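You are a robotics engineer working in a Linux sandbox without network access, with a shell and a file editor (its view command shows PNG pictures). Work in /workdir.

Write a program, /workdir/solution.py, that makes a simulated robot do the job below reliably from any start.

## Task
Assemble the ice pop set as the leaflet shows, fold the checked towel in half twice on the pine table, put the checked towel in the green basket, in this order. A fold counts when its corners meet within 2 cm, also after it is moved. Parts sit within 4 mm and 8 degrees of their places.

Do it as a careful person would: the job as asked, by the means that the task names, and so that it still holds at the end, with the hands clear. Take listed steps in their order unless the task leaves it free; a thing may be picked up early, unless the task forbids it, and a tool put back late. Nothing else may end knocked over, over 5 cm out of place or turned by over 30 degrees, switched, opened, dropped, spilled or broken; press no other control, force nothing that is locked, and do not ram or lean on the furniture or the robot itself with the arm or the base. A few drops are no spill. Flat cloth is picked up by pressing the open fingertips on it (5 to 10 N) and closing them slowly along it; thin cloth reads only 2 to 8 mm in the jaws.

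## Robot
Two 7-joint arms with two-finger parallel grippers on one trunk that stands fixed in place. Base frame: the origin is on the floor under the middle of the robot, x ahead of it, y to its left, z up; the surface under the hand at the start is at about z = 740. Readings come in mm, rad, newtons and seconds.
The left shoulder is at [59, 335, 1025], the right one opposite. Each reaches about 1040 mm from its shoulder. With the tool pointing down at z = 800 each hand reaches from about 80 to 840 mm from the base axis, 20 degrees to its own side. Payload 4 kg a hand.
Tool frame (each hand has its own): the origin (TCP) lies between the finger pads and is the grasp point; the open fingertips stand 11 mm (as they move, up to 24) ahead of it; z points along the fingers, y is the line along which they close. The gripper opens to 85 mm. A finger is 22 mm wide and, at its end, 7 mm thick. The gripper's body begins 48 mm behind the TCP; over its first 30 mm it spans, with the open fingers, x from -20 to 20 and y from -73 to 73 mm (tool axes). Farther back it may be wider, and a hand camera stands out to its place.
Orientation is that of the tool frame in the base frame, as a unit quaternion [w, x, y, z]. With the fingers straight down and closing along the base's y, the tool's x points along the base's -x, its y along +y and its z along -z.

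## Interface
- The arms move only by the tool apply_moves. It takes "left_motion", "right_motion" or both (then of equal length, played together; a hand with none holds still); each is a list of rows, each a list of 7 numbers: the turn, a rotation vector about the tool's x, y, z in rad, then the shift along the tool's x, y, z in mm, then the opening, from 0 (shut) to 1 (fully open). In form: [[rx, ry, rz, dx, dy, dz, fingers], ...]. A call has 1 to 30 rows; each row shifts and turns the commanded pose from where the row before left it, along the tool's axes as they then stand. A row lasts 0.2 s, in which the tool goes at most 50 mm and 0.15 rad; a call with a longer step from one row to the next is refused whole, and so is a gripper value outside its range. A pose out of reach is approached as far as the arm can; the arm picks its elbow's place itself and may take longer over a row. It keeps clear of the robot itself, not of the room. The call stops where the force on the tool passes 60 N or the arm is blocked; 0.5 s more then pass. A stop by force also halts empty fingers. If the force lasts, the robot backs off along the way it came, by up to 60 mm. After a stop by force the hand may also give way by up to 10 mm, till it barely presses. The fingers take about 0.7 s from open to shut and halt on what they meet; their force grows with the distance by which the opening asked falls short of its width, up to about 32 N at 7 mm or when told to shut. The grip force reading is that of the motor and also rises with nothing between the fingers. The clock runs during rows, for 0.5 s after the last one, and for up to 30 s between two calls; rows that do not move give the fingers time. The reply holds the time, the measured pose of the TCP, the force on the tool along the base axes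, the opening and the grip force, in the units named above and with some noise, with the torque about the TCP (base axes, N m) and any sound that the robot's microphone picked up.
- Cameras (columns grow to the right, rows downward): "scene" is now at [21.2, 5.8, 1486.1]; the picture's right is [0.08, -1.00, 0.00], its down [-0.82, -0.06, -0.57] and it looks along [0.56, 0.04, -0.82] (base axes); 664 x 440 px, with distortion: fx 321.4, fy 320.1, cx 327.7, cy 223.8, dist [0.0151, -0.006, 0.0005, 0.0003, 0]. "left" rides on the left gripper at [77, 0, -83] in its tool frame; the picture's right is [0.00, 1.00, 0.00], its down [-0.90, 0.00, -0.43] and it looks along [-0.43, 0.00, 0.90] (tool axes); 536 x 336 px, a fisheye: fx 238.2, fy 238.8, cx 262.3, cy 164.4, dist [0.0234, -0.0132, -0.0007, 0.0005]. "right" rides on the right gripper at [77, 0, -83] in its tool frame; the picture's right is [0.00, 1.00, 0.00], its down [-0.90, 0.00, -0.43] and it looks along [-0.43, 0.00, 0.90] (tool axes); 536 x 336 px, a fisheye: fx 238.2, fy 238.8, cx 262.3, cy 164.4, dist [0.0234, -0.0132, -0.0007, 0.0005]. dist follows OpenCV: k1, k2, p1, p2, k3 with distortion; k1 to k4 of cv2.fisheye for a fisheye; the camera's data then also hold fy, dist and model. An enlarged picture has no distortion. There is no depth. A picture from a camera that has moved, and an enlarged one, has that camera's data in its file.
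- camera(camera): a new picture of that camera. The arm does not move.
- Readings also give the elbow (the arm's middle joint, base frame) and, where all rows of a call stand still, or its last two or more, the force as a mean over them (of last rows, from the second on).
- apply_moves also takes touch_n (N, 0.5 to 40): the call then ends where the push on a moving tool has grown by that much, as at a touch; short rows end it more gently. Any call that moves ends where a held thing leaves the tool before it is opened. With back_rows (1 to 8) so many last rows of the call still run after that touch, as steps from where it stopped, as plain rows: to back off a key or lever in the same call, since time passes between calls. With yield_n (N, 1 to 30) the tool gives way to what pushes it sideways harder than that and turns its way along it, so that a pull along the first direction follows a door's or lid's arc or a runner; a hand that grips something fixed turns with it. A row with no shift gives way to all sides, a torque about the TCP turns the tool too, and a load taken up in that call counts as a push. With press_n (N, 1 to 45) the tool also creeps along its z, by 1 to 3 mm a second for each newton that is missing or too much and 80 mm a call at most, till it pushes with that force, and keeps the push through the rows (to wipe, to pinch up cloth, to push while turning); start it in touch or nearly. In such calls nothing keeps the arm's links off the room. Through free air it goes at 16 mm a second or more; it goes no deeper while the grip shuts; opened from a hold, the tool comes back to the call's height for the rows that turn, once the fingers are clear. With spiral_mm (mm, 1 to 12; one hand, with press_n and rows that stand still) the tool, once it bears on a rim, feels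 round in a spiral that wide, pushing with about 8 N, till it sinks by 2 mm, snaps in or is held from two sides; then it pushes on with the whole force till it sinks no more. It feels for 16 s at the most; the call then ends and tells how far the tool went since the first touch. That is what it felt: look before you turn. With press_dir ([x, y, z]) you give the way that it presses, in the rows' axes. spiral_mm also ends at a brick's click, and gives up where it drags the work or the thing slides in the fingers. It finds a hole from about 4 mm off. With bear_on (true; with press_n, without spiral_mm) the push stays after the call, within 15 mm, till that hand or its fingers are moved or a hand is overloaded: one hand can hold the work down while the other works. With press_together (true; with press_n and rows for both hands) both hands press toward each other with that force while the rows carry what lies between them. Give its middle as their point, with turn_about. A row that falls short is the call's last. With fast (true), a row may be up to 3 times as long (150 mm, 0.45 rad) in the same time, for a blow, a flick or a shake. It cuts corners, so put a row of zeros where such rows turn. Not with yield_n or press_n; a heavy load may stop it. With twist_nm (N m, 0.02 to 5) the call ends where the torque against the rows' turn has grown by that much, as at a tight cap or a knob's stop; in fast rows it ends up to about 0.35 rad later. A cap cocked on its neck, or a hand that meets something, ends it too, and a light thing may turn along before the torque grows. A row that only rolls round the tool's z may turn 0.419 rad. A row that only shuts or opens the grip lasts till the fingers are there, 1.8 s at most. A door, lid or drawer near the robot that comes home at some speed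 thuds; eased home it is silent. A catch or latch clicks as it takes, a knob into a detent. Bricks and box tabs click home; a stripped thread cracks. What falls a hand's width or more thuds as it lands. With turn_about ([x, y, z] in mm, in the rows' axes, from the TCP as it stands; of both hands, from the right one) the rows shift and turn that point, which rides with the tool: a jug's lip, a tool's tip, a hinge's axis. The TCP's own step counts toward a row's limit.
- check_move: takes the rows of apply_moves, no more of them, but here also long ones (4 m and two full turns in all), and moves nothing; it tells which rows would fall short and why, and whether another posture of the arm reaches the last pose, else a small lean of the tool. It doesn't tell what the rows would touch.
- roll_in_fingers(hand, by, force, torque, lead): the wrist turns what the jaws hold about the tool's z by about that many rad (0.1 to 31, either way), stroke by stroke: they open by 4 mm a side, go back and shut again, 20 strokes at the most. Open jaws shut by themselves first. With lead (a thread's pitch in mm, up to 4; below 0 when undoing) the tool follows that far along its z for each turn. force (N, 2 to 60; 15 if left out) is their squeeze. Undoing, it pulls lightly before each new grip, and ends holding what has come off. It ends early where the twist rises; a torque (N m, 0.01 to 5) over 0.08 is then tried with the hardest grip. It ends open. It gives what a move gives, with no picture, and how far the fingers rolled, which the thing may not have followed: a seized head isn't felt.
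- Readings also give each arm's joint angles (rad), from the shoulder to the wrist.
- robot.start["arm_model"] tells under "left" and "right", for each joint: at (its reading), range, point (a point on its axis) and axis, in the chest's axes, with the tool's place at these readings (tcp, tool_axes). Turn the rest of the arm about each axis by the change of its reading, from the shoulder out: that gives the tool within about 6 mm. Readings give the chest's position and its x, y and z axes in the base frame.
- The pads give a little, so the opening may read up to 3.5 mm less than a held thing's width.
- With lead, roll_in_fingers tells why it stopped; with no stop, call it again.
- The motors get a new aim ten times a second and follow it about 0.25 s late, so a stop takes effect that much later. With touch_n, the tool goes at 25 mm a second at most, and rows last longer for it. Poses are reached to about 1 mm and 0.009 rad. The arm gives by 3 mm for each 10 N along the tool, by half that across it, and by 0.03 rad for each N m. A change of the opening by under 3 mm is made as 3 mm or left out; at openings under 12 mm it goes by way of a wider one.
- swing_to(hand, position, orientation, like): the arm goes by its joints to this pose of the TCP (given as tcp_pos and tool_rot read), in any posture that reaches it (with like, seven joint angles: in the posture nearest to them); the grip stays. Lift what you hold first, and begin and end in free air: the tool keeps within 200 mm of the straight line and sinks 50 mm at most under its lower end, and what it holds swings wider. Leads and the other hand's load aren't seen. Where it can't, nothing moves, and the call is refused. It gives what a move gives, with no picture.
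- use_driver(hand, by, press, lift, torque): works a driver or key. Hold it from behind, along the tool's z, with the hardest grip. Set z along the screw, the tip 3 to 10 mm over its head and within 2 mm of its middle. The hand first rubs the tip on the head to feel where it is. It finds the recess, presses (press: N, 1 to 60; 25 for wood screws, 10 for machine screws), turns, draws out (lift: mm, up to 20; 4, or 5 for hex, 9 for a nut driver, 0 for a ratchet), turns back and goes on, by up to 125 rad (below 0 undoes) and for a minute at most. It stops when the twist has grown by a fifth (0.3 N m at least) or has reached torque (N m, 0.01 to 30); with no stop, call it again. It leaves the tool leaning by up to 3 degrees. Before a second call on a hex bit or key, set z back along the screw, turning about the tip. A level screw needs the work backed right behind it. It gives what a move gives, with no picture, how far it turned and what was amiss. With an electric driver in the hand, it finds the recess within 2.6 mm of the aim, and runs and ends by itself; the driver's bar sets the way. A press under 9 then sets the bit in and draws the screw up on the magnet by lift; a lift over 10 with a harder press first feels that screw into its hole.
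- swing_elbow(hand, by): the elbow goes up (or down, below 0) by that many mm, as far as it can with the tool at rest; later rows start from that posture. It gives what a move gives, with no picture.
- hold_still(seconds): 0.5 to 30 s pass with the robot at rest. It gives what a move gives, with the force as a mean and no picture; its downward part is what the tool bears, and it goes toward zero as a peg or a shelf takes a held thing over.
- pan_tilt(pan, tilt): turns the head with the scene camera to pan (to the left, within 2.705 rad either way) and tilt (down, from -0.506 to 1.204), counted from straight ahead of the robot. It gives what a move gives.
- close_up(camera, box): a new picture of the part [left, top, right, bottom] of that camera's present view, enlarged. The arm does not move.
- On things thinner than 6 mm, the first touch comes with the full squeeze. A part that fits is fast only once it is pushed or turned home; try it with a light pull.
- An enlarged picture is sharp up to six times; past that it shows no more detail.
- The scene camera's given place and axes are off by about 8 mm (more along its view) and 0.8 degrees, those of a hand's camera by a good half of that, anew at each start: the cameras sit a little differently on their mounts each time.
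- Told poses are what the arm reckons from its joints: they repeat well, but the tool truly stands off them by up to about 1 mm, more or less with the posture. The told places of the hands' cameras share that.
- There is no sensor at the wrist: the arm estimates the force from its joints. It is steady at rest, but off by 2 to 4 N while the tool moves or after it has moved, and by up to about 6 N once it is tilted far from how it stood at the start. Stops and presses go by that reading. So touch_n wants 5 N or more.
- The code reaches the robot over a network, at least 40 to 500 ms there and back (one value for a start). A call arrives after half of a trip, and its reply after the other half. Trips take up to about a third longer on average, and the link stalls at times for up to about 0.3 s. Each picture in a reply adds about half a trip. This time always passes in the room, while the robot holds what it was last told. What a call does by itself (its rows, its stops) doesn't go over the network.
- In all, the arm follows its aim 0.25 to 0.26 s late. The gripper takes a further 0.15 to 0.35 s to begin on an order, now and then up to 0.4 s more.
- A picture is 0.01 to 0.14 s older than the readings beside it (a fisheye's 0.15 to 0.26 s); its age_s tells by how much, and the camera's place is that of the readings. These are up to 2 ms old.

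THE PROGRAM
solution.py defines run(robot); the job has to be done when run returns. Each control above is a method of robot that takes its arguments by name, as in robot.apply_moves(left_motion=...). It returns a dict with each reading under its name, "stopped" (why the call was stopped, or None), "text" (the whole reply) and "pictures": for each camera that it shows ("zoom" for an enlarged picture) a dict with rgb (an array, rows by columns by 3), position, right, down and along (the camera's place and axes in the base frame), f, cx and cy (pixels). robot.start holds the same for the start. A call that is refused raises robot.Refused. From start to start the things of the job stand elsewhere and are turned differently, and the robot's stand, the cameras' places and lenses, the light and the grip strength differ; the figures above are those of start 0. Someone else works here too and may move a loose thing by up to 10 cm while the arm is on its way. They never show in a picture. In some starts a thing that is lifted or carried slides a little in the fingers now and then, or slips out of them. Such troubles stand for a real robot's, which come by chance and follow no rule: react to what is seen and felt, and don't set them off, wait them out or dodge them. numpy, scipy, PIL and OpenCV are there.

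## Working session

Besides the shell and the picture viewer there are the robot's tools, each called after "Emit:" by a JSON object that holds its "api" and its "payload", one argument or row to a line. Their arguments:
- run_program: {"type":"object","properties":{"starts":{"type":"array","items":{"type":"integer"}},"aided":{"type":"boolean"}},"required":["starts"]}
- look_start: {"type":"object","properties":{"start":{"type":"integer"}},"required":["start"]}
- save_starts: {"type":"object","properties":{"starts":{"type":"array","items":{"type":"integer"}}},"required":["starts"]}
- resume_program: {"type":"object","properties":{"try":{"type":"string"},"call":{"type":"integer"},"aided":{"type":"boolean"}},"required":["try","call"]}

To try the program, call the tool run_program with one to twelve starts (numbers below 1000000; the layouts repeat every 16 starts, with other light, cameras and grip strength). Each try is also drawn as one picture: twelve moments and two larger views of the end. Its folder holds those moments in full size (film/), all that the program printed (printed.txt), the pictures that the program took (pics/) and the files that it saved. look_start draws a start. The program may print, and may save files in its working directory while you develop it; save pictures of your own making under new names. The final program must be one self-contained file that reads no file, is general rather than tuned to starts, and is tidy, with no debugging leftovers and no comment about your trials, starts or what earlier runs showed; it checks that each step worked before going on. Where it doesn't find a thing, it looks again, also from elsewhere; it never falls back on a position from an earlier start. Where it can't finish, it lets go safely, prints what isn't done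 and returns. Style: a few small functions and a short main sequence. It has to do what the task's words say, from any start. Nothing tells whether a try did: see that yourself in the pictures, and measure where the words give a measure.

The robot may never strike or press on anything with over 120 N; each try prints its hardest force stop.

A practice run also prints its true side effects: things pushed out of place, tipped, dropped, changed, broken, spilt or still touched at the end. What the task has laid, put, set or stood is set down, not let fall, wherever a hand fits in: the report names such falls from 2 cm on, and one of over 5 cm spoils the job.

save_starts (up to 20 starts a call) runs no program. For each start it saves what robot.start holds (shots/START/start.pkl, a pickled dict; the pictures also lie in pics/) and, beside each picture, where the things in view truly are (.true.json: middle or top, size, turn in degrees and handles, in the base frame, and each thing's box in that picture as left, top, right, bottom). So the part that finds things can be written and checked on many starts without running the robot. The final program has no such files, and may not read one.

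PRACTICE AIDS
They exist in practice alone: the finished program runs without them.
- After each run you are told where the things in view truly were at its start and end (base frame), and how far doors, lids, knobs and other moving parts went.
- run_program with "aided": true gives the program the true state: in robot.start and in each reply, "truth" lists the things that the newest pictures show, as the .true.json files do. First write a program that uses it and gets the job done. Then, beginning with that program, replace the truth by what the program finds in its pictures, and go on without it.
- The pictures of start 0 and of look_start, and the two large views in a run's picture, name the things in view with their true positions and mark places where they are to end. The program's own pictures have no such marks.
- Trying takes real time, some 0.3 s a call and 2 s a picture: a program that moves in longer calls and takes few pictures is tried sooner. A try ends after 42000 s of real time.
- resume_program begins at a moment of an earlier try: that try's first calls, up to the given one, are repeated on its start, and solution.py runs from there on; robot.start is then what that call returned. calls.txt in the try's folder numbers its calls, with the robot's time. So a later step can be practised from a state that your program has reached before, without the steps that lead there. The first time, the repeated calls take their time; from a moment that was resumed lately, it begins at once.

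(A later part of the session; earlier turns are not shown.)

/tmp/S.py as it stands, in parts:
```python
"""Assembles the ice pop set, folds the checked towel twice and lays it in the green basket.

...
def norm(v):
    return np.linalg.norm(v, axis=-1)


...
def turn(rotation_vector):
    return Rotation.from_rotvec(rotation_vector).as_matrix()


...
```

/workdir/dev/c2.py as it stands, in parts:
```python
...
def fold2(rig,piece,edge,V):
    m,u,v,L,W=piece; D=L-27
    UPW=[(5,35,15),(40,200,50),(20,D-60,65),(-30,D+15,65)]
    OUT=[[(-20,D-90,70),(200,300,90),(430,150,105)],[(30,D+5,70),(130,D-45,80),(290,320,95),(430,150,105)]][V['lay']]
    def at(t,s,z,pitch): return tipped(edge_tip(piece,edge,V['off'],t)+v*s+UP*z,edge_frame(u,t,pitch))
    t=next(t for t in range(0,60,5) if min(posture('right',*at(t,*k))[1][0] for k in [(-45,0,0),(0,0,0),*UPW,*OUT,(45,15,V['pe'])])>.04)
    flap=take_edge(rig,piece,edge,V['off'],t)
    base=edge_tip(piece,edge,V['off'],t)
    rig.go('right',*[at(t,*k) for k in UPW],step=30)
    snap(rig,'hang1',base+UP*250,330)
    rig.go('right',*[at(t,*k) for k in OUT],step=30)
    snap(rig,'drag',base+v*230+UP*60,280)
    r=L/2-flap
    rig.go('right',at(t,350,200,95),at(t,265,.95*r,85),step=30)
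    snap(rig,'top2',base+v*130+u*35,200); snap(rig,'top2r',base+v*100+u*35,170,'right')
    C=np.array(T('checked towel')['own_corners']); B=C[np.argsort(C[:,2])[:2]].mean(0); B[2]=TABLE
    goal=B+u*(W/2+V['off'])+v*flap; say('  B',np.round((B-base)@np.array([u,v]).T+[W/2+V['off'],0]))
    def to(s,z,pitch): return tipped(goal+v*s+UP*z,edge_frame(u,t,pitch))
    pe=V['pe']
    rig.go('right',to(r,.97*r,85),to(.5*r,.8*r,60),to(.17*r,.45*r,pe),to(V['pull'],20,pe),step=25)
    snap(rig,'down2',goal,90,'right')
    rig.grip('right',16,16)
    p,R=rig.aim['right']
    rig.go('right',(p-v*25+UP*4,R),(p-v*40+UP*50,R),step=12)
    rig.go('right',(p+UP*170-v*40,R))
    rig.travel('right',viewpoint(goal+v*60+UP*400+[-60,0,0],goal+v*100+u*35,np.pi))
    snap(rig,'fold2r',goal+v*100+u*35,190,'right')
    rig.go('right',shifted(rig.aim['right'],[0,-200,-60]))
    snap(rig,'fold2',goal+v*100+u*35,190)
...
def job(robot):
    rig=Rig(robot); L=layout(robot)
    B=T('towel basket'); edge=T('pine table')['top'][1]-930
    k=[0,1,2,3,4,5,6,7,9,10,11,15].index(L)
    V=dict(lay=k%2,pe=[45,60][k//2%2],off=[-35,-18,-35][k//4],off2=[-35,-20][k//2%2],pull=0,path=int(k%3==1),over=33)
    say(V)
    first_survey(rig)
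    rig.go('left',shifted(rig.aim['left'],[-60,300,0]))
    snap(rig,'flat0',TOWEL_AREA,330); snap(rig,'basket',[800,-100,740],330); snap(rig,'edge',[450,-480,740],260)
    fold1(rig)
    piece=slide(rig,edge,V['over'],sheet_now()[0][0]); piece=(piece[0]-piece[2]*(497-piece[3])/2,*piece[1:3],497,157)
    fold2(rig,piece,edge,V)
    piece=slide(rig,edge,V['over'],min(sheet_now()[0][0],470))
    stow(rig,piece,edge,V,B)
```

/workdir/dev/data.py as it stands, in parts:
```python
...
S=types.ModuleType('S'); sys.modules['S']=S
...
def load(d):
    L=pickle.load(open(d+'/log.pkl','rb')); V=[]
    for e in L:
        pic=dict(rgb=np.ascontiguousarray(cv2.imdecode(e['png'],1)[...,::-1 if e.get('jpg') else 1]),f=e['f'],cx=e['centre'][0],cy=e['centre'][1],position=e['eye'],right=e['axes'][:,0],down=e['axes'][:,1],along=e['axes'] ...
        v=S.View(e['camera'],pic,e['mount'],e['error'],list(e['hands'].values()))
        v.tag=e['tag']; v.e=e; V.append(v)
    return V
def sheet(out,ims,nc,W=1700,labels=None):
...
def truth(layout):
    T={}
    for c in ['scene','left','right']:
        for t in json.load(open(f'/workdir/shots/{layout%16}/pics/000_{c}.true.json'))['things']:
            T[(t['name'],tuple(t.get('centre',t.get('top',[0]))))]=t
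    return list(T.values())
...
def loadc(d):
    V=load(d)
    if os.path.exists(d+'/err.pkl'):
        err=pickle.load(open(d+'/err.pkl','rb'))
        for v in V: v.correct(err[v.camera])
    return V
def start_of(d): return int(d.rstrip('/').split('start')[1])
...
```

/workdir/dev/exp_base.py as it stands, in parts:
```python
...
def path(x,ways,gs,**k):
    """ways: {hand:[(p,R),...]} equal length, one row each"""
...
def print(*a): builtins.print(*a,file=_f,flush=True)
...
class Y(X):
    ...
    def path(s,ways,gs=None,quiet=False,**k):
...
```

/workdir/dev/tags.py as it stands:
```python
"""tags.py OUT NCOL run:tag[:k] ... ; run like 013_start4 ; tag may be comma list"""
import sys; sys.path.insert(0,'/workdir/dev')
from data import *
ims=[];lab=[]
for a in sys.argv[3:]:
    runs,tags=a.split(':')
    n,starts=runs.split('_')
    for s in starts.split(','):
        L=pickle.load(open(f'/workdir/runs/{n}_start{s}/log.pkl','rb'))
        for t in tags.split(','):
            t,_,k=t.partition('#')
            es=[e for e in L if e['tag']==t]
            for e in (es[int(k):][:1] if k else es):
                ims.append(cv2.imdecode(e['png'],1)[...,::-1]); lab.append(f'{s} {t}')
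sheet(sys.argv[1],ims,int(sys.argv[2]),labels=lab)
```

View /workdir/pics/m.png

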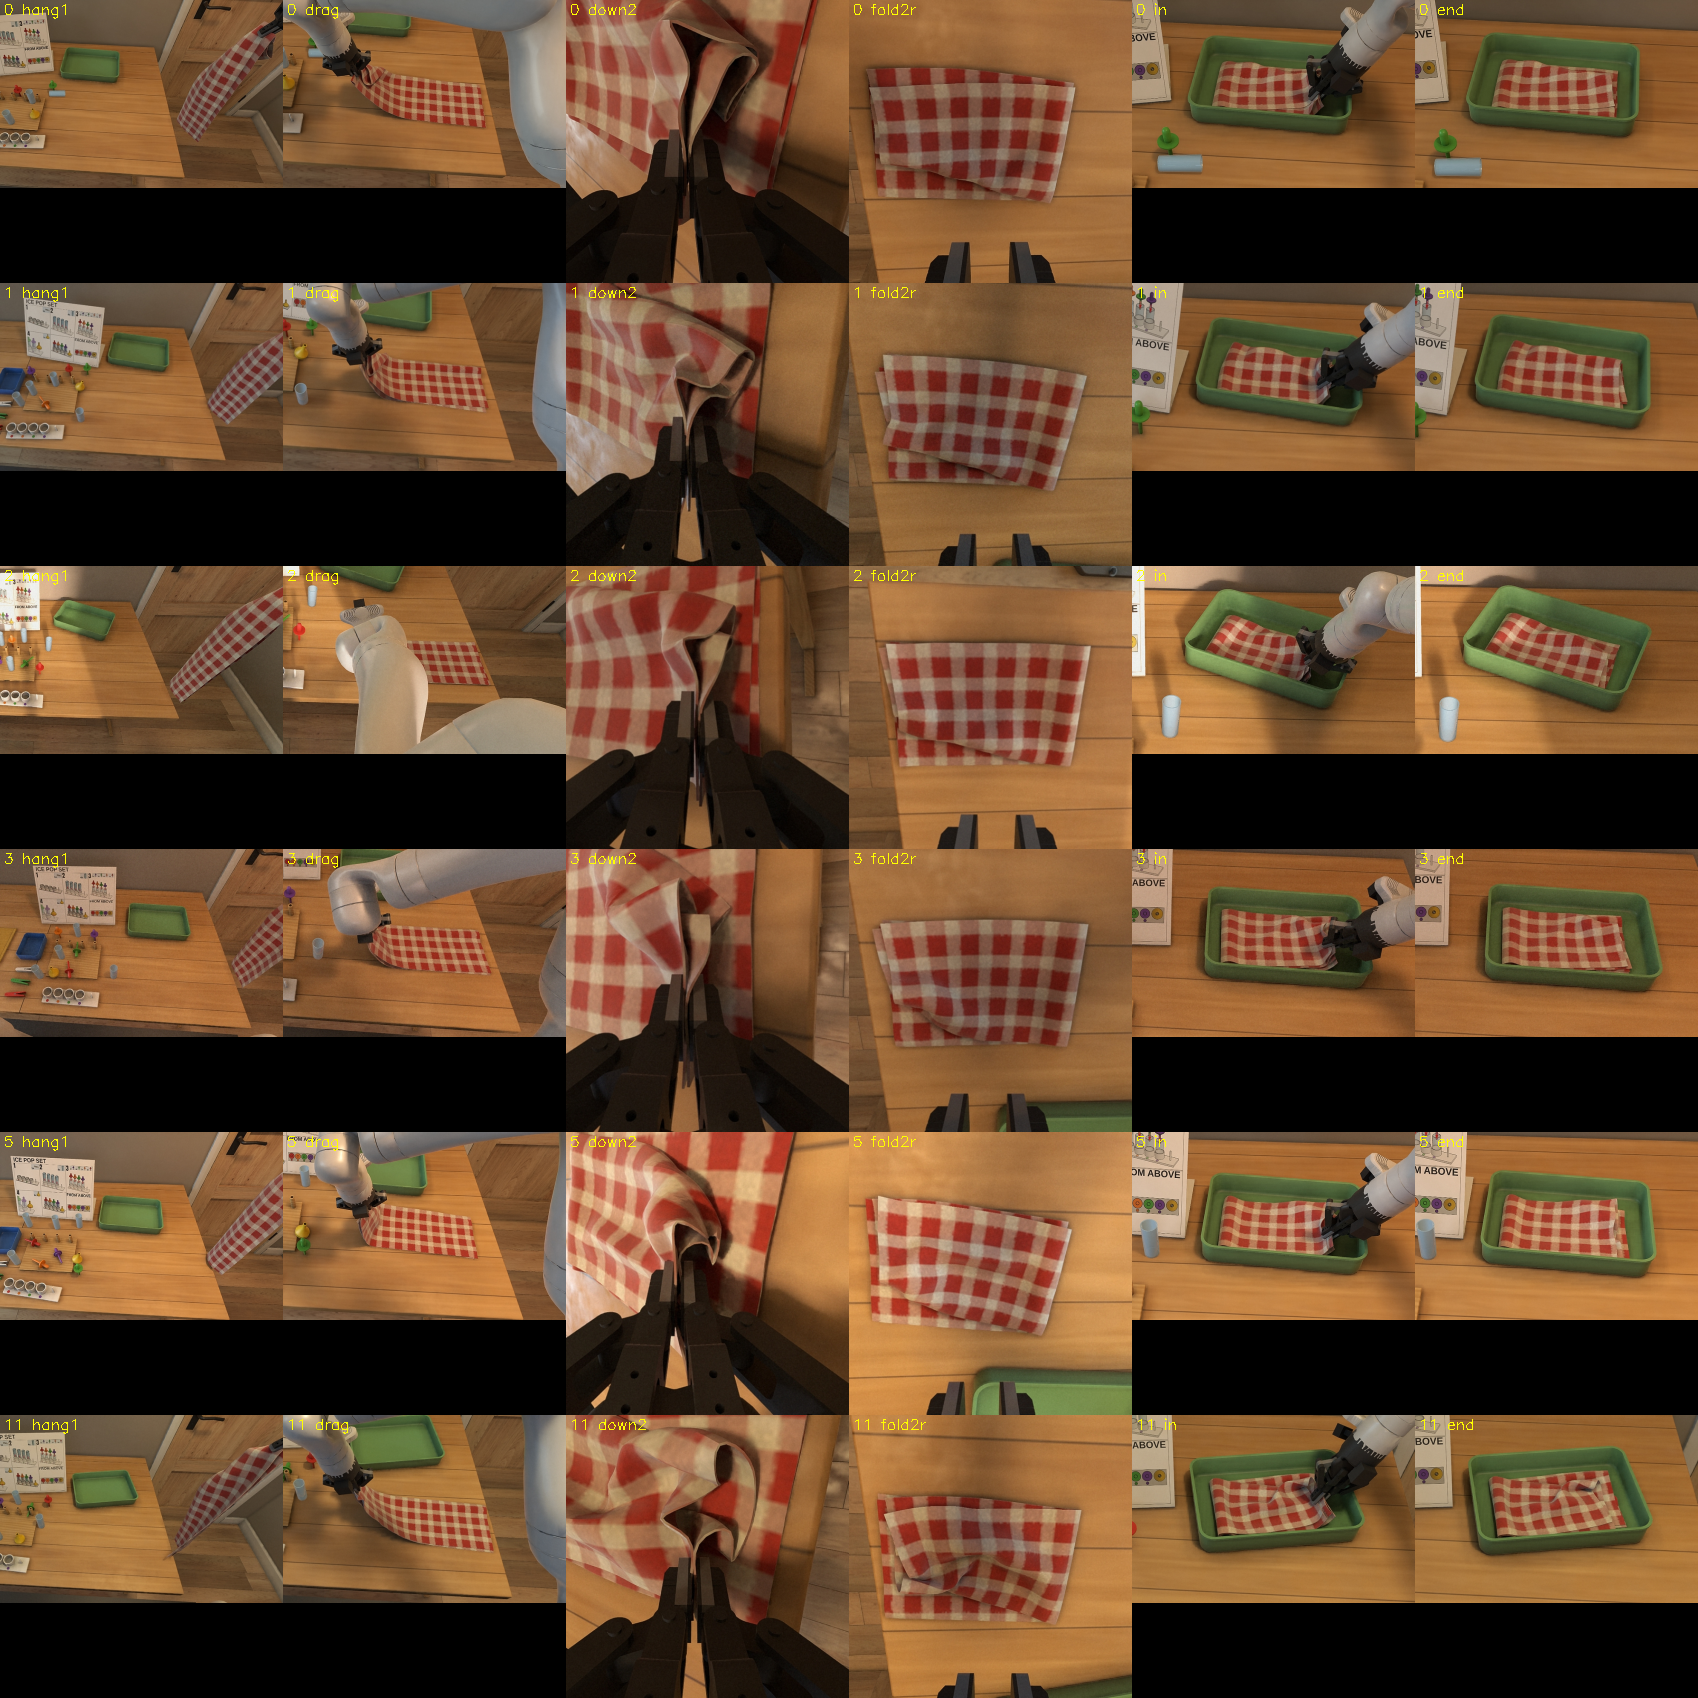

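```bash
cd /workdir; python3 dev/tags.py m.png 6 014_1,3,7,10,15,5:fold2 015_4,6,7,9,10,15:drag 015_4,6,7,9,10,15:top2 015_4,6,7,9,10,15:fold2 015_4,6,7,9,10,15:slid#0; python3 - <<'E'
import cv2
a=cv2.imread('/workdir/pics/m.png'); print(a.shape)
E
```

```text
(935, 1698, 3)
```

View /workdir/pics/m.png

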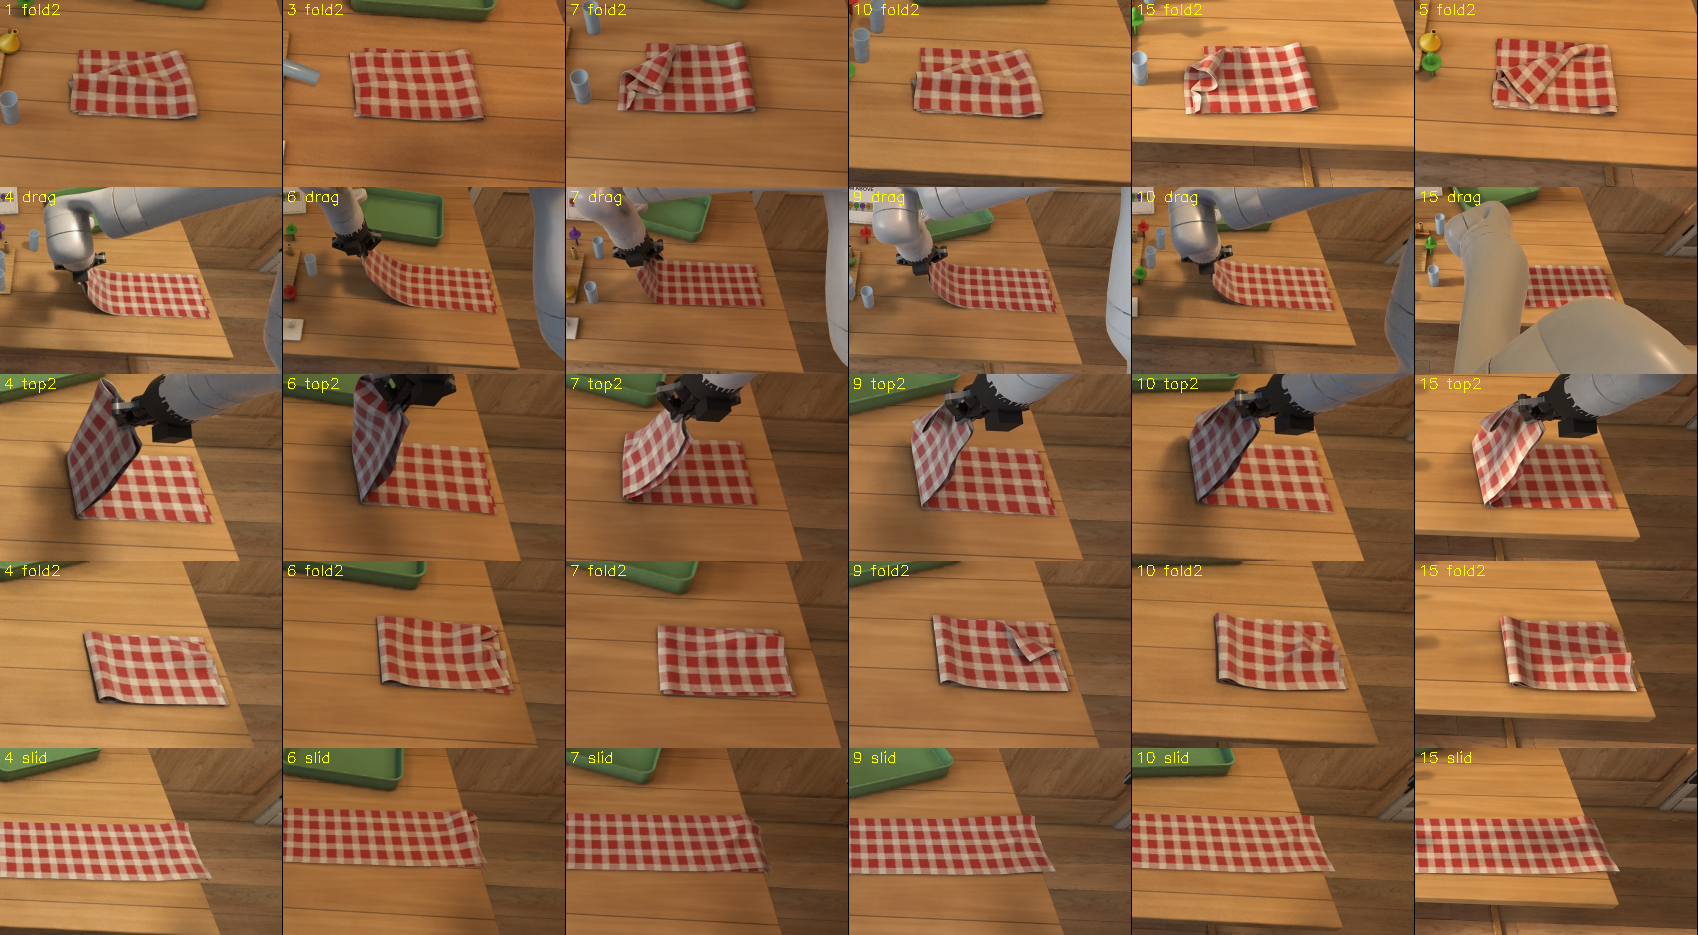

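```bash
cd /workdir; for s in 0 5 6 7 11 1 9 4; do echo "== $s"; grep -A5 'fold1 GAPS' runs/015_start$s/out.txt | sed 's/, /,/g; s/q \[.*\] stopped/stopped/' | cut -c1-150; done; for s in 0 1 2 4 6 7 9 10 11 15; do echo -n "014_$s "; grep -E ' (flat|hang|in|end) GAPS' runs/014_start$s/out.txt | tail -4 | sed 's/.*rel//; s/ //g' | tr '\n' ' '; echo; done
```

```text
== 0
91 fold1 GAPS [4,9,495,498,501,492] open 0.49 top 760 rel [[35,-494,4],[38,-500,-2],[2,-3,-2]]
  slide F [3.2 2.  9.6] z 756.6 755.9
  98.7  apply r [ 495.2 -340.6  832.8] F [1.3,0.8,0.2] w 75.2 0.1 stopped in row 3 (right hand): the held thing left the tool; the commanded pose is n
101 slid GAPS [3,35,488,474,476,486] open 0.5 top 767 rel [[56,-485,-21],[24,-475,-34],[2,-2,-2]]
  over 34.0 yaw 2.4 L,W 489 484 154
110 flat GAPS [3,40,495,465,467,493] open 0.5 top 767 rel [[57,-492,0],[25,-467,-5],[2,-2,-2]]
== 5
125 fold1 GAPS [4,9,495,498,501,492] open 0.51 top 758 rel [[12,-495,4],[15,-501,-2],[2,-3,-2]]
  slide F [-0.2  4.8  9.2] z 756.4 756.2
136 slid GAPS [2,13,486,476,477,485] open 0.5 top 752 rel [[29,-485,-26],[22,-476,-34],[1,-1,-2]]
  over 32.0 yaw 3.0 L,W 489 485 154
146 flat GAPS [3,18,491,487,488,490] open 0.51 top 760 rel [[28,-491,-4],[35,-487,-21],[2,-1,-2]]
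  flat w 2.9 slant 20 flap 33.6 F [-0.2 -0.6 -1.7]
== 6
105 fold1 GAPS [4,8,495,498,501,492] open 0.51 top 759 rel [[-9,-495,3],[-7,-501,-2],[2,-3,-2]]
  slide F [-0.7  2.8  8.4] z 756.5 756.4
115 slid GAPS [3,18,490,484,486,488] open 0.5 top 774 rel [[35,-489,-19],[19,-485,-28],[1,-2,-2]]
  over 31.6 yaw 0.9 L,W 491 489 146
124 flat GAPS [3,15,495,493,495,493] open 0.51 top 774 rel [[33,-494,2],[19,-495,-5],[1,-2,-2]]
  flat w 2.3 slant 10 flap 32.5 F [ 1.3 -0.3 -1.2]
== 7
114 fold1 GAPS [4,7,496,498,501,493] open 0.51 top 757 rel [[-1,-496,3],[1,-501,-2],[2,-3,-2]]
  slide F [0.3 4.3 8.7] z 756.3 756.0
  122.4  apply r [ 498.7 -390.1  832.5] F [0.9,-0.3,-1.5] w 74.9 0.0 stopped in row 3 (right hand): the held thing left the tool; the commanded pose i
125 slid GAPS [3,14,491,483,484,490] open 0.51 top 753 rel [[30,-490,-19],[23,-483,-29],[2,-1,-2]]
  over 30.5 yaw 2.6 L,W 490 485 157
135 flat GAPS [3,16,494,491,493,492] open 0.52 top 754 rel [[32,-493,1],[28,-492,-15],[2,-1,-2]]
== 11
114 fold1 GAPS [5,8,496,498,501,493] open 0.51 top 760 rel [[13,-496,3],[18,-501,-2],[4,-3,-2]]
  slide F [-0.3  3.4 10.6] z 756.7 756.4
126 slid GAPS [4,24,488,478,480,485] open 0.5 top 774 rel [[50,-485,-22],[28,-479,-32],[3,-2,-2]]
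  over 30.9 yaw 1.9 L,W 489 486 146
137 flat GAPS [4,14,494,490,492,492] open 0.51 top 774 rel [[49,-492,2],[35,-491,-2],[3,-2,-2]]
  flat w 11.9 slant 10 flap 34.8 F [ 0.8 -7.1  6.7]
== 1
103 fold1 GAPS [4,10,494,494,499,490] open 0.5 top 762 rel [[25,-494,4],[33,-498,-1],[2,-4,-1]]
  slide F [ 0.3  2.6 10.5] z 756.1 755.9
  111.0  apply r [ 489.3 -440.5  833.2] F [-0.3,1.3,0.0] w 74.7 0.1 stopped in row 3 (right hand): the held thing left the tool; the commanded pose is
114 slid GAPS [4,15,495,492,497,491] open 0.5 top 760 rel [[15,-495,-7],[27,-496,-17],[2,-4,-1]]
  over 23.2 yaw 1.4 L,W 487 495 154
122 flat GAPS [4,13,496,497,501,492] open 0.5 top 760 rel [[15,-496,5],[27,-501,0],[2,-4,-1]]
== 9
97 fold1 GAPS [4,7,494,497,499,492] open 0.51 top 757 rel [[40,-493,3],[42,-498,-2],[4,-2,-2]]
  slide F [-0.5  2.5  9.5] z 756.0 755.9
  105.4  apply r [ 499.3 -440.1  832.6] F [-0.3,-0.8,-0.6] w 74.5 0.0 stopped in row 3 (right hand): the held thing left the tool; the commanded pose 
108 slid GAPS [4,15,495,494,497,493] open 0.51 top 756 rel [[27,-495,2],[29,-496,-13],[3,-2,-2]]
  over 20.3 yaw 2.8 L,W 488 496 155
117 flat GAPS [4,5,495,497,499,493] open 0.52 top 756 rel [[27,-495,0],[29,-499,-3],[3,-2,-2]]
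== 4
122 fold1 GAPS [5,8,495,497,499,493] open 0.51 top 756 rel [[-20,-495,5],[-20,-499,-2],[5,-2,-2]]
  slide F [-1.8  2.5 11.2] z 756.3 756.1
135 slid GAPS [5,15,496,495,496,495] open 0.51 top 749 rel [[21,-496,1],[21,-496,-14],[5,-1,-2]]
  over 22.2 yaw 2.1 L,W 489 496 157
144 flat GAPS [5,10,495,498,499,494] open 0.52 top 750 rel [[21,-495,5],[22,-499,-5],[5,-1,-2]]
  flat w 2.3 slant 25 flap 23.1 F [ 1.1 -3.7  0.1]
014_0 [[-2,21,-2],[-1,21,1],[2,-3,-2]] [[-2,6,-26],[-11,8,-21],[11,-4,2]] [[1,35,-1],[-7,32,-1],[5,-7,-1]] [[1,36,-1],[-7,33,-1],[5,-7,-1]] 
014_1 [[5,12,-2],[8,17,4],[3,-1,-2]] [[-10,-3,-13],[-13,7,-8],[7,-4,1]] [[-13,24,0],[-16,22,1],[-1,-14,0]] [[-24,-2,-11],[-39,11,-3],[0,-2,3]] 
014_2 [[25,-495,-2],[31,-463,-5],[2,-2,-2]] [[-6,30,-2],[-1,33,7],[2,-2,-2]] 
014_4 [[-2,24,-2],[-2,25,2],[4,-2,-2]] [[-5,9,-27],[-14,13,-22],[8,-4,2]] [[-16,36,0],[-21,32,0],[55,-23,0]] [[-16,36,0],[-21,32,0],[55,-23,0]] 
014_6 [[-14,41,-1],[-6,38,15],[3,-2,-1]] [[-8,7,-40],[-23,15,-29],[7,1,0]] [[-2,53,0],[0,48,11],[35,-13,0]] [[-2,52,0],[0,47,11],[35,-14,0]] 
014_7 [[-5,52,-1],[-5,28,17],[3,-2,-1]] [[-21,11,-51],[-36,25,-42],[5,1,-1]] [[11,66,-1],[10,64,7],[7,-4,-1]] [[11,65,-1],[10,63,7],[7,-4,-1]] 
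014_9 [[8,26,-2],[8,29,-1],[4,-2,-2]] [[-11,1,-28],[-14,6,-24],[5,-8,2]] [[-31,34,0],[-31,31,1],[0,-8,0]] [[-31,34,0],[-31,31,1],[0,-7,0]] 
014_10 [[4,9,-2],[6,15,3],[3,-2,-2]] [[-26,-1,-8],[-29,15,-4],[5,-4,2]] [[-29,5,-1],[-28,5,1],[0,-5,-1]] [[-10,4,-7],[-22,5,1],[9,-14,1]] 
014_11 [[-10,25,-1],[0,23,8],[4,-2,-1]] [[-7,6,-30],[-22,-12,-11],[8,-5,1]] [[-1,45,0],[-28,19,0],[2,-33,0]] [[-1,45,0],[-28,19,0],[2,-33,0]] 
014_15 [[-8,45,0],[-7,17,16],[20,-21,0]] [[-10,8,-37],[-22,15,-27],[28,-5,9]] [[-34,43,-1],[-34,40,8],[0,-4,-1]] [[-34,43,-1],[-34,40,8],[0,-4,-1]] 
```

```bash
cd /workdir; python3 dev/tags.py m.png 4 015_0,5,7,9:slid#0,flat#0 015_0,5,7,9:fold1
```

```text
(no output)
```

View /workdir/pics/m.png

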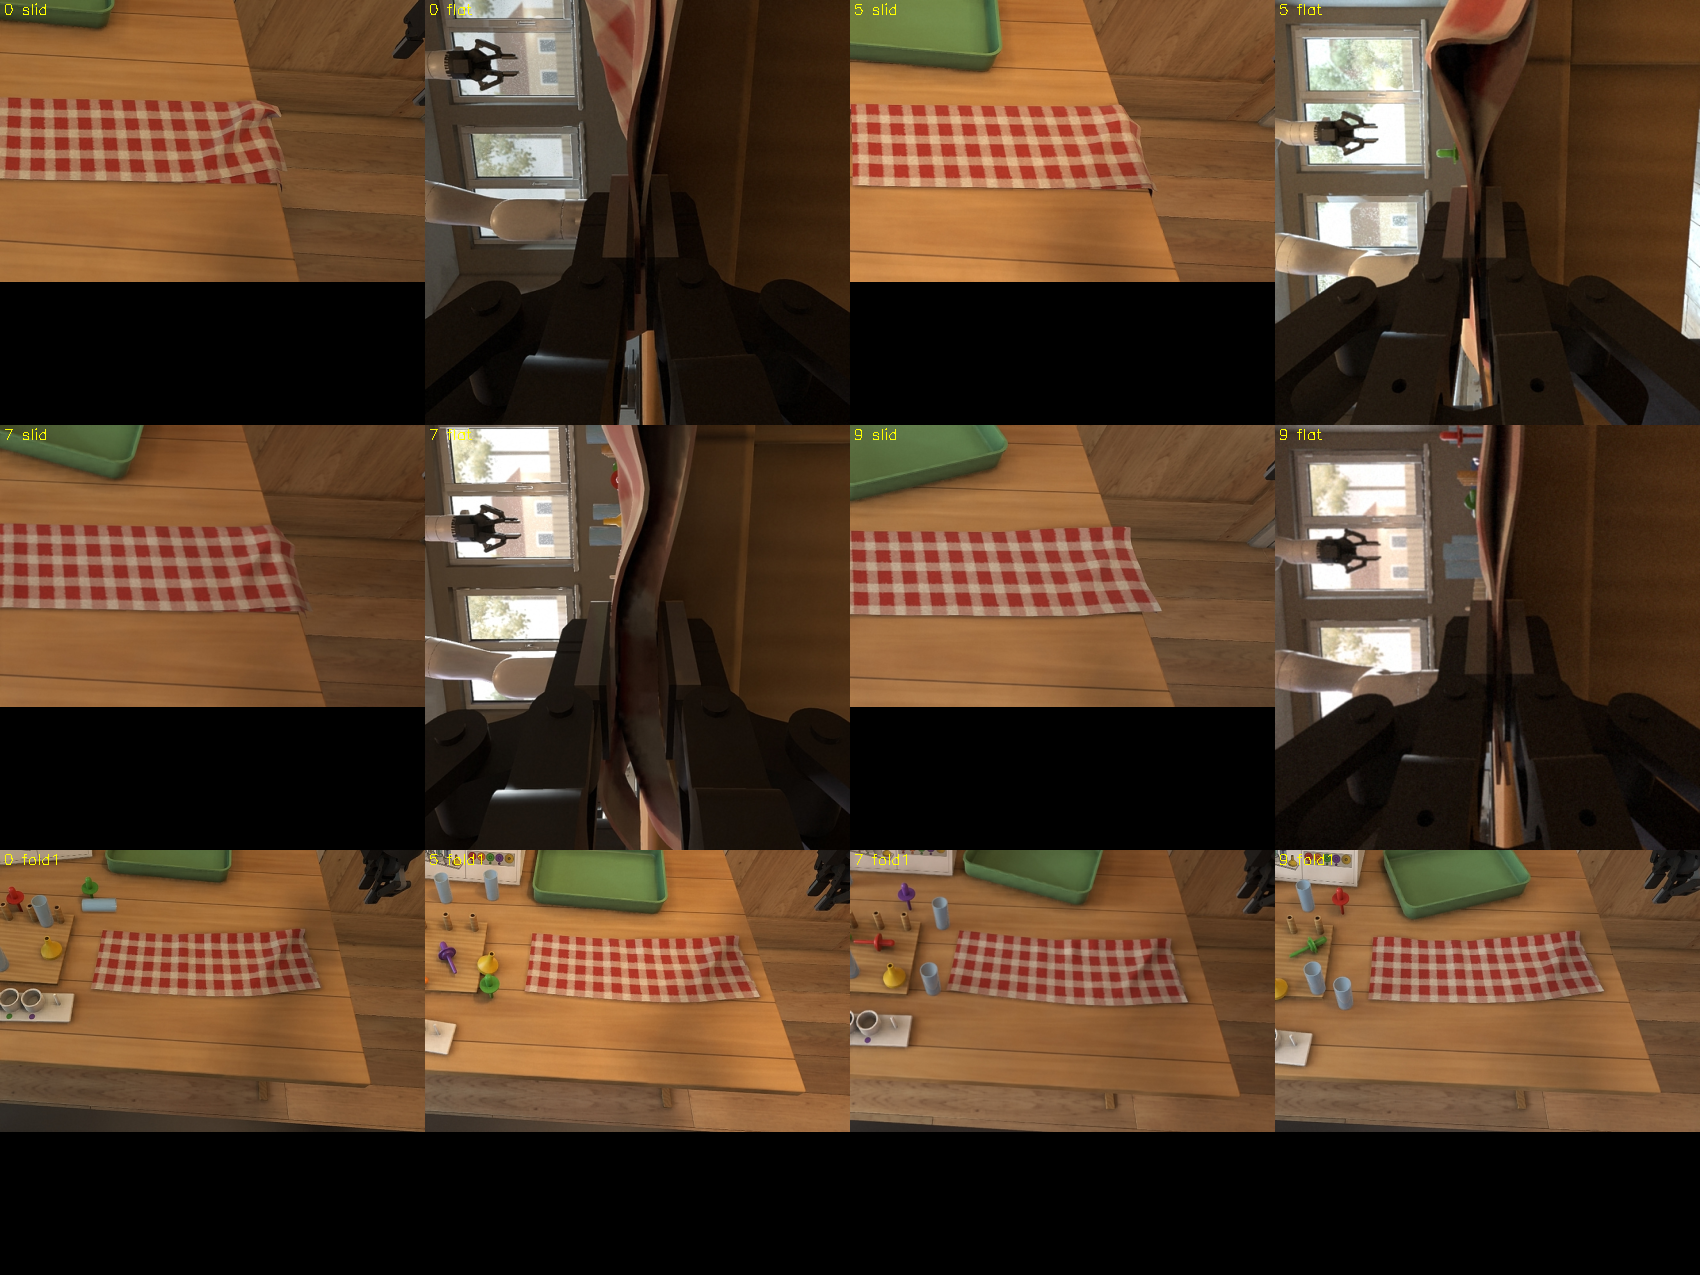

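```bash
cd /workdir; cat > /tmp/a.py <<'E'
import sys; sys.path.insert(0,'dev')
from data import *
for s in [0,5,6,7,11,1,2,3,4,9,10,15]:
    L=pickle.load(open(f'runs/015_start{s}/log.pkl','rb'))
    edge=[t for t in truth(s) if t['name']=='pine table'][0]['top'][1]-930
    out=[]
    for tag,k in (('flat0',0),('fold1',0),('slid',0),('flat',0)):
        e=[e for e in L if e['tag']==tag][k]; t=[t for t in e['truth'] if t['name']=='checked towel'][0]
        C=np.array(t['own_corners']); R=np.array(t['corners'])
        out.append(f"{tag} own y{(C[:,1]-edge).astype(int).tolist()} rect{np.sort(R[:,1]-edge).astype(int).tolist()}" if tag in('fold1','slid') else f"{tag} {(C[1:3,1]-edge).astype(int).tolist()}")
    print(s,' '.join(out).replace(', ',','))
E
python3 /tmp/a.py
```

```text
0 flat0 [44,63] fold1 own y[554,60,54,551] rect[54,76,552,554] slid own y[451,-34,-24,449] rect[-34,-24,451,458] flat [-41,-16]
5 flat0 [20,26] fold1 own y[525,30,24,522] rect[24,40,517,525] slid own y[453,-32,-23,452] rect[-32,-24,453,460] flat [-38,-34]
6 flat0 [37,30] fold1 own y[535,40,34,532] rect[34,42,522,535] slid own y[457,-32,-28,455] rect[-32,-28,457,461] flat [-37,-38]
7 flat0 [47,44] fold1 own y[547,51,46,544] rect[46,57,535,547] slid own y[455,-35,-28,454] rect[-28,-25,455,462] flat [-38,-37]
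11 flat0 [59,62] fold1 own y[562,66,61,559] rect[61,77,553,562] slid own y[454,-31,-25,452] rect[-32,-25,454,461] flat [-38,-37]
1 flat0 [35,48] fold1 own y[541,47,43,537] rect[47,59,539,541] slid own y[463,-32,-33,459] rect[-32,-30,463,465] flat [-33,-38]
2 flat0 [67,58] fold1 own y[565,70,65,562] rect[65,75,550,565] slid own y[463,-32,-33,461] rect[-33,-26,463,467] flat [-32,-37]
3 flat0 [46,37] fold1 own y[536,46,42,537] rect[42,51,527,536] slid own y[462,-33,-33,461] rect[-33,-28,462,466] flat [-33,-37]
4 flat0 [54,39] fold1 own y[550,55,51,548] rect[51,55,532,550] slid own y[464,-32,-32,463] rect[-32,-27,464,468] flat [-31,-35]
9 flat0 [31,52] fold1 own y[540,47,42,538] rect[42,65,540,540] slid own y[464,-31,-32,462] rect[-31,-25,464,470] flat [-31,-35]
10 flat0 [64,35] fold1 own y[552,60,54,550] rect[52,54,528,552] slid own y[465,-30,-32,464] rect[-32,-27,465,467] flat [-30,-34]
15 flat0 [57,55] fold1 own y[557,61,57,555] rect[57,69,546,557] slid own y[463,-33,-32,461] rect[-33,-24,463,468] flat [-33,-37]
```

```bash
cd /workdir; cat > dev/rel.py <<'E'
"""rel.py RUN starts: corners 1,2,3 relative to corner 0 as (across, outward, z) through the steps"""
import sys; sys.path.insert(0,'/workdir/dev')
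from data import *
import glob
run=sys.argv[1]
for d in sorted(glob.glob(f'/workdir/runs/{run}_start*'),key=start_of):
    s=start_of(d)
    if len(sys.argv)>2 and str(s) not in sys.argv[2].split(','): continue
    L=pickle.load(open(d+'/log.pkl','rb')); out=[]; seen=set(); folded=False
    for e in L:
        t=[t for t in e['truth'] or [] if t['name']=='checked towel']
        if not t or e['tag'] not in ('fold1','slid','flat','top2','fold2','end'): continue
        C=np.array(t[0]['own_corners']); R=np.eye(3)
        if e['tag']=='end':
            a=np.radians([t for t in truth(s) if t['name']=='towel basket'][0]['yaw']+90); R=S.turn(S.UP*a)
        C=C@R*[1,-1,1]; f=lambda v:','.join(str(int(round(x))) for x in v)
        folded|=e['tag']=='fold2'
        if folded: out.append(f"{e['tag']} "+' '.join(f(C[k]-C[0]) for k in (1,2,3))+(f" [{max(S.norm(a-b) for a in C for b in C):.0f}]" if e['tag'] in('fold2','end') else ''))
        elif e['tag']=='top2': out.append(f"B {f(C[3]-C[0])}")
        else: out.append(f"{e['tag']} {f(C[1]-C[2])}")
    print(s,' | '.join(out))
E
python3 dev/rel.py 015
```

```text
0 fold1 -3,-6,6 | slid 32,10,13 | flat 32,25,5 | B -1,-1,1 | fold2 17,-3,14 -1,0,2 -1,-2,1 [22] | slid 38,6,10 1,2,1 -1,-1,2 | flat 36,5,11 -2,2,14 -3,-1,6 | end 37,-4,10 0,-2,3 -1,-3,1 [39]
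1 fold1 -8,-4,5 | slid -12,-1,10 | flat -12,-5,5 | B 15,11,0 | fold2 2,4,3 20,16,4 15,11,2 [26] | slid 0,5,6 21,15,3 16,9,-3 | flat -2,4,9 20,15,7 14,10,6 | end -2,-8,2 22,6,3 17,6,1 [28]
2 fold1 1,-5,7 | slid 0,-1,15 | flat 0,-5,1 | B -2,-7,1 | fold2 0,-4,10 5,7,3 -2,-7,2 [16] | slid 0,-3,14 5,7,7 -1,-6,6 | flat 0,-4,9 6,6,3 -2,-7,3 | end -1,-13,8 8,1,3 0,-3,1 [17]
3 fold1 -2,-4,5 | slid -4,0,13 | flat -4,-4,3 | B 6,4,1 | fold2 3,2,7 10,12,2 6,5,1 [16] | slid 15,4,11 14,11,2 6,3,-1 | flat 16,4,15 14,11,10 7,4,3 | end 14,-3,10 13,6,4 6,2,1 [17]
4 fold1 0,-4,7 | slid 0,0,15 | flat -1,-4,10 | B -1,-8,2 | fold2 0,-9,9 3,2,2 -1,-8,2 [13] | slid -5,-9,13 1,3,4 -1,-7,5 | flat -7,-9,14 -1,3,12 -3,-7,9
5 fold1 -3,-6,6 | slid 7,9,8 | flat -7,4,17 | B 1,12,0 | fold2 -2,-5,10 2,4,3 1,12,0 [20] | slid -2,-4,9 1,4,5 2,10,-2 | flat -2,-7,8 1,3,5 2,10,2 | end -6,-18,7 0,-5,3 3,8,0 [28]
6 fold1 -2,-6,5 | slid 16,4,9 | flat 14,-1,7 | B -1,-7,1 | fold2 16,-7,9 9,3,3 -1,-7,1 [20] | slid 9,-5,15 9,4,8 -1,-5,6 | flat 8,-6,14 8,3,5 -1,-6,5 | end 5,-14,9 7,-2,2 -1,-6,1 [17]
7 fold1 -2,-5,5 | slid 7,7,10 | flat 4,1,16 | B 1,7,0 | fold2 9,-1,8 5,8,1 2,7,0 [13] | slid 9,0,10 5,8,1 2,6,-2 | flat 10,-1,14 5,8,9 2,5,-1 | end 7,-6,6 6,5,2 2,4,1 [13]
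9 fold1 -2,-5,5 | slid -2,-1,15 | flat -2,-4,3 | B 1,-7,2 | fold2 -2,-6,8 3,3,1 1,-6,2 [12] | slid -5,-6,13 2,4,5 0,-6,6 | flat -5,-7,8 2,3,6 0,-7,3 | end -6,-15,8 3,-1,2 0,-6,2 [18]
10 fold1 -1,-6,5 | slid -1,-2,13 | flat -2,-4,3 | B 3,1,1 | fold2 2,-2,6 6,8,1 3,1,1 [12] | slid -2,1,10 9,11,5 3,2,1 | flat -6,-2,13 8,10,7 4,2,6 | end -4,-13,8 5,3,3 4,-1,2 [20]
11 fold1 -5,-5,5 | slid 22,6,10 | flat 14,1,4 | B 6,2,1 | fold2 21,-8,16 5,-8,2 6,2,1 [28] | slid 15,-9,19 1,-8,6 6,1,1 | flat 15,-9,10 -1,-8,5 6,2,3 | end 10,-27,7 -7,-23,2 5,-1,2 [29]
15 fold1 -1,-4,7 | slid -1,1,15 | flat -1,-4,5 | B 1,1,1 | fold2 -6,5,5 4,14,0 2,2,1 [15] | slid -10,6,12 2,13,0 1,1,1 | flat -14,4,8 -5,12,8 1,1,4
```

```bash
cd /workdir; python3 dev/tags.py m.png 4 015_4,7,2,10:down2,fold2r,flat#1,end
```

```text
(no output)
```

View /workdir/pics/m.png

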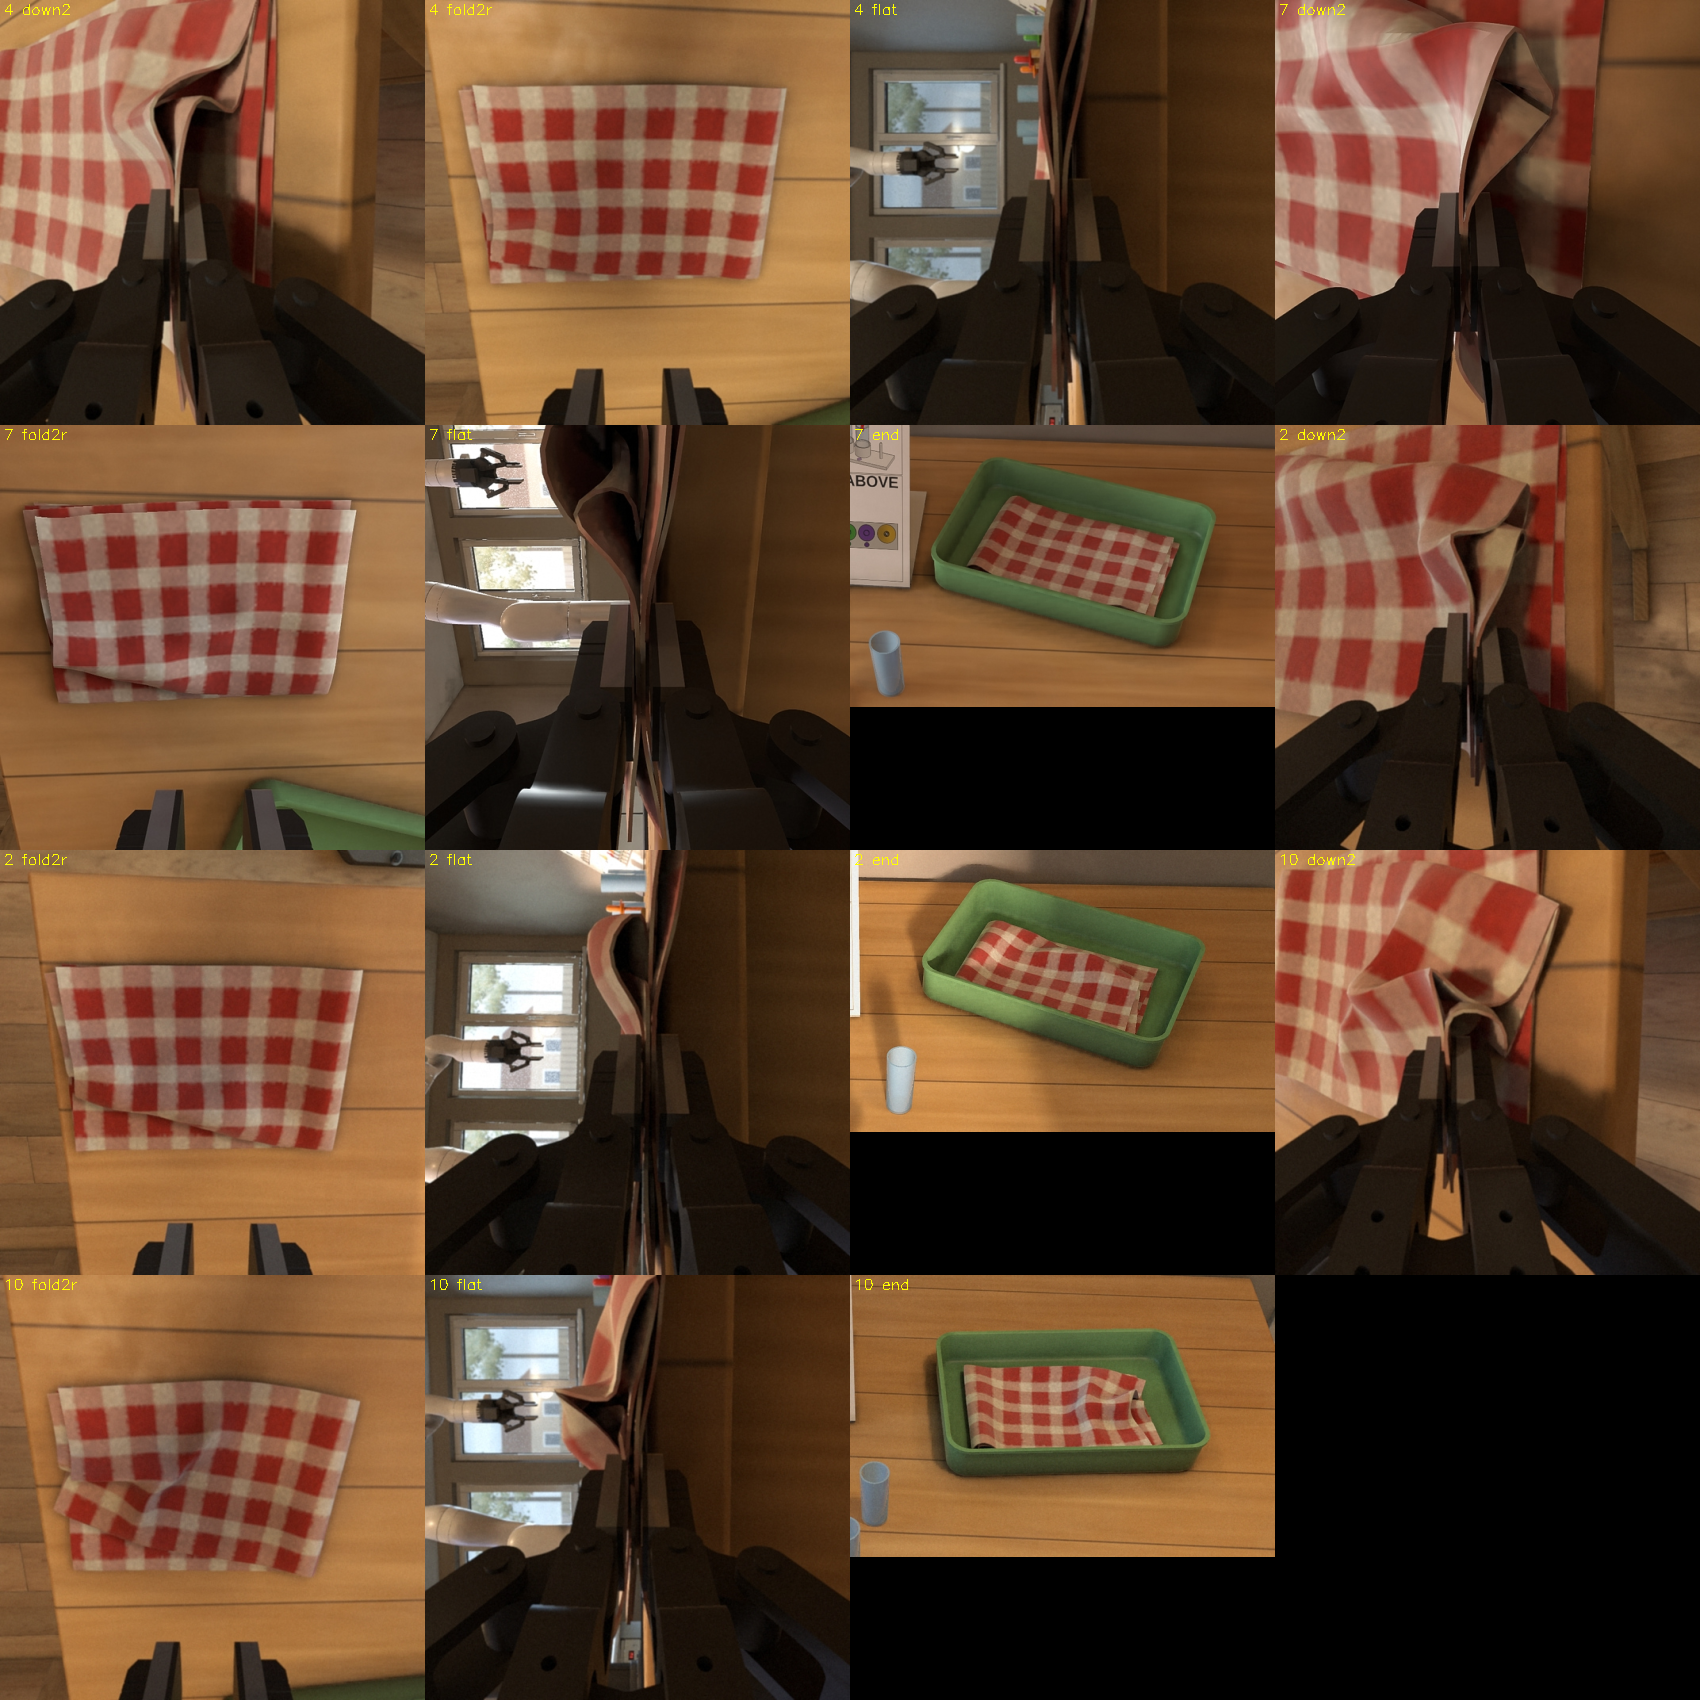

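```bash
cd /workdir
cat > /tmp/a.py <<'E'
import sys; sys.path.insert(0,'dev')
from data import *
ims=[];lab=[]
for s in [0,2,3,4,10,15]:
    V=loadc(f'runs/015_start{s}')
    for tag in ('flat0','top2','end' if s not in(4,15) else 'fold2'):
        v=[v for v in V if v.tag==tag][0]
        r,g,b=cv2.split(cv2.log(cv2.GaussianBlur(v.rgb.astype(np.float32),(0,0),.8)+4))
        ims+=[v.rgb,np.clip((b-g+.9)/1.1,0,1)]; lab+=[f'{s}{tag}','v']
sheet('m.png',ims,6,labels=lab)
E
python3 /tmp/a.py
```

```text
(no output)
```

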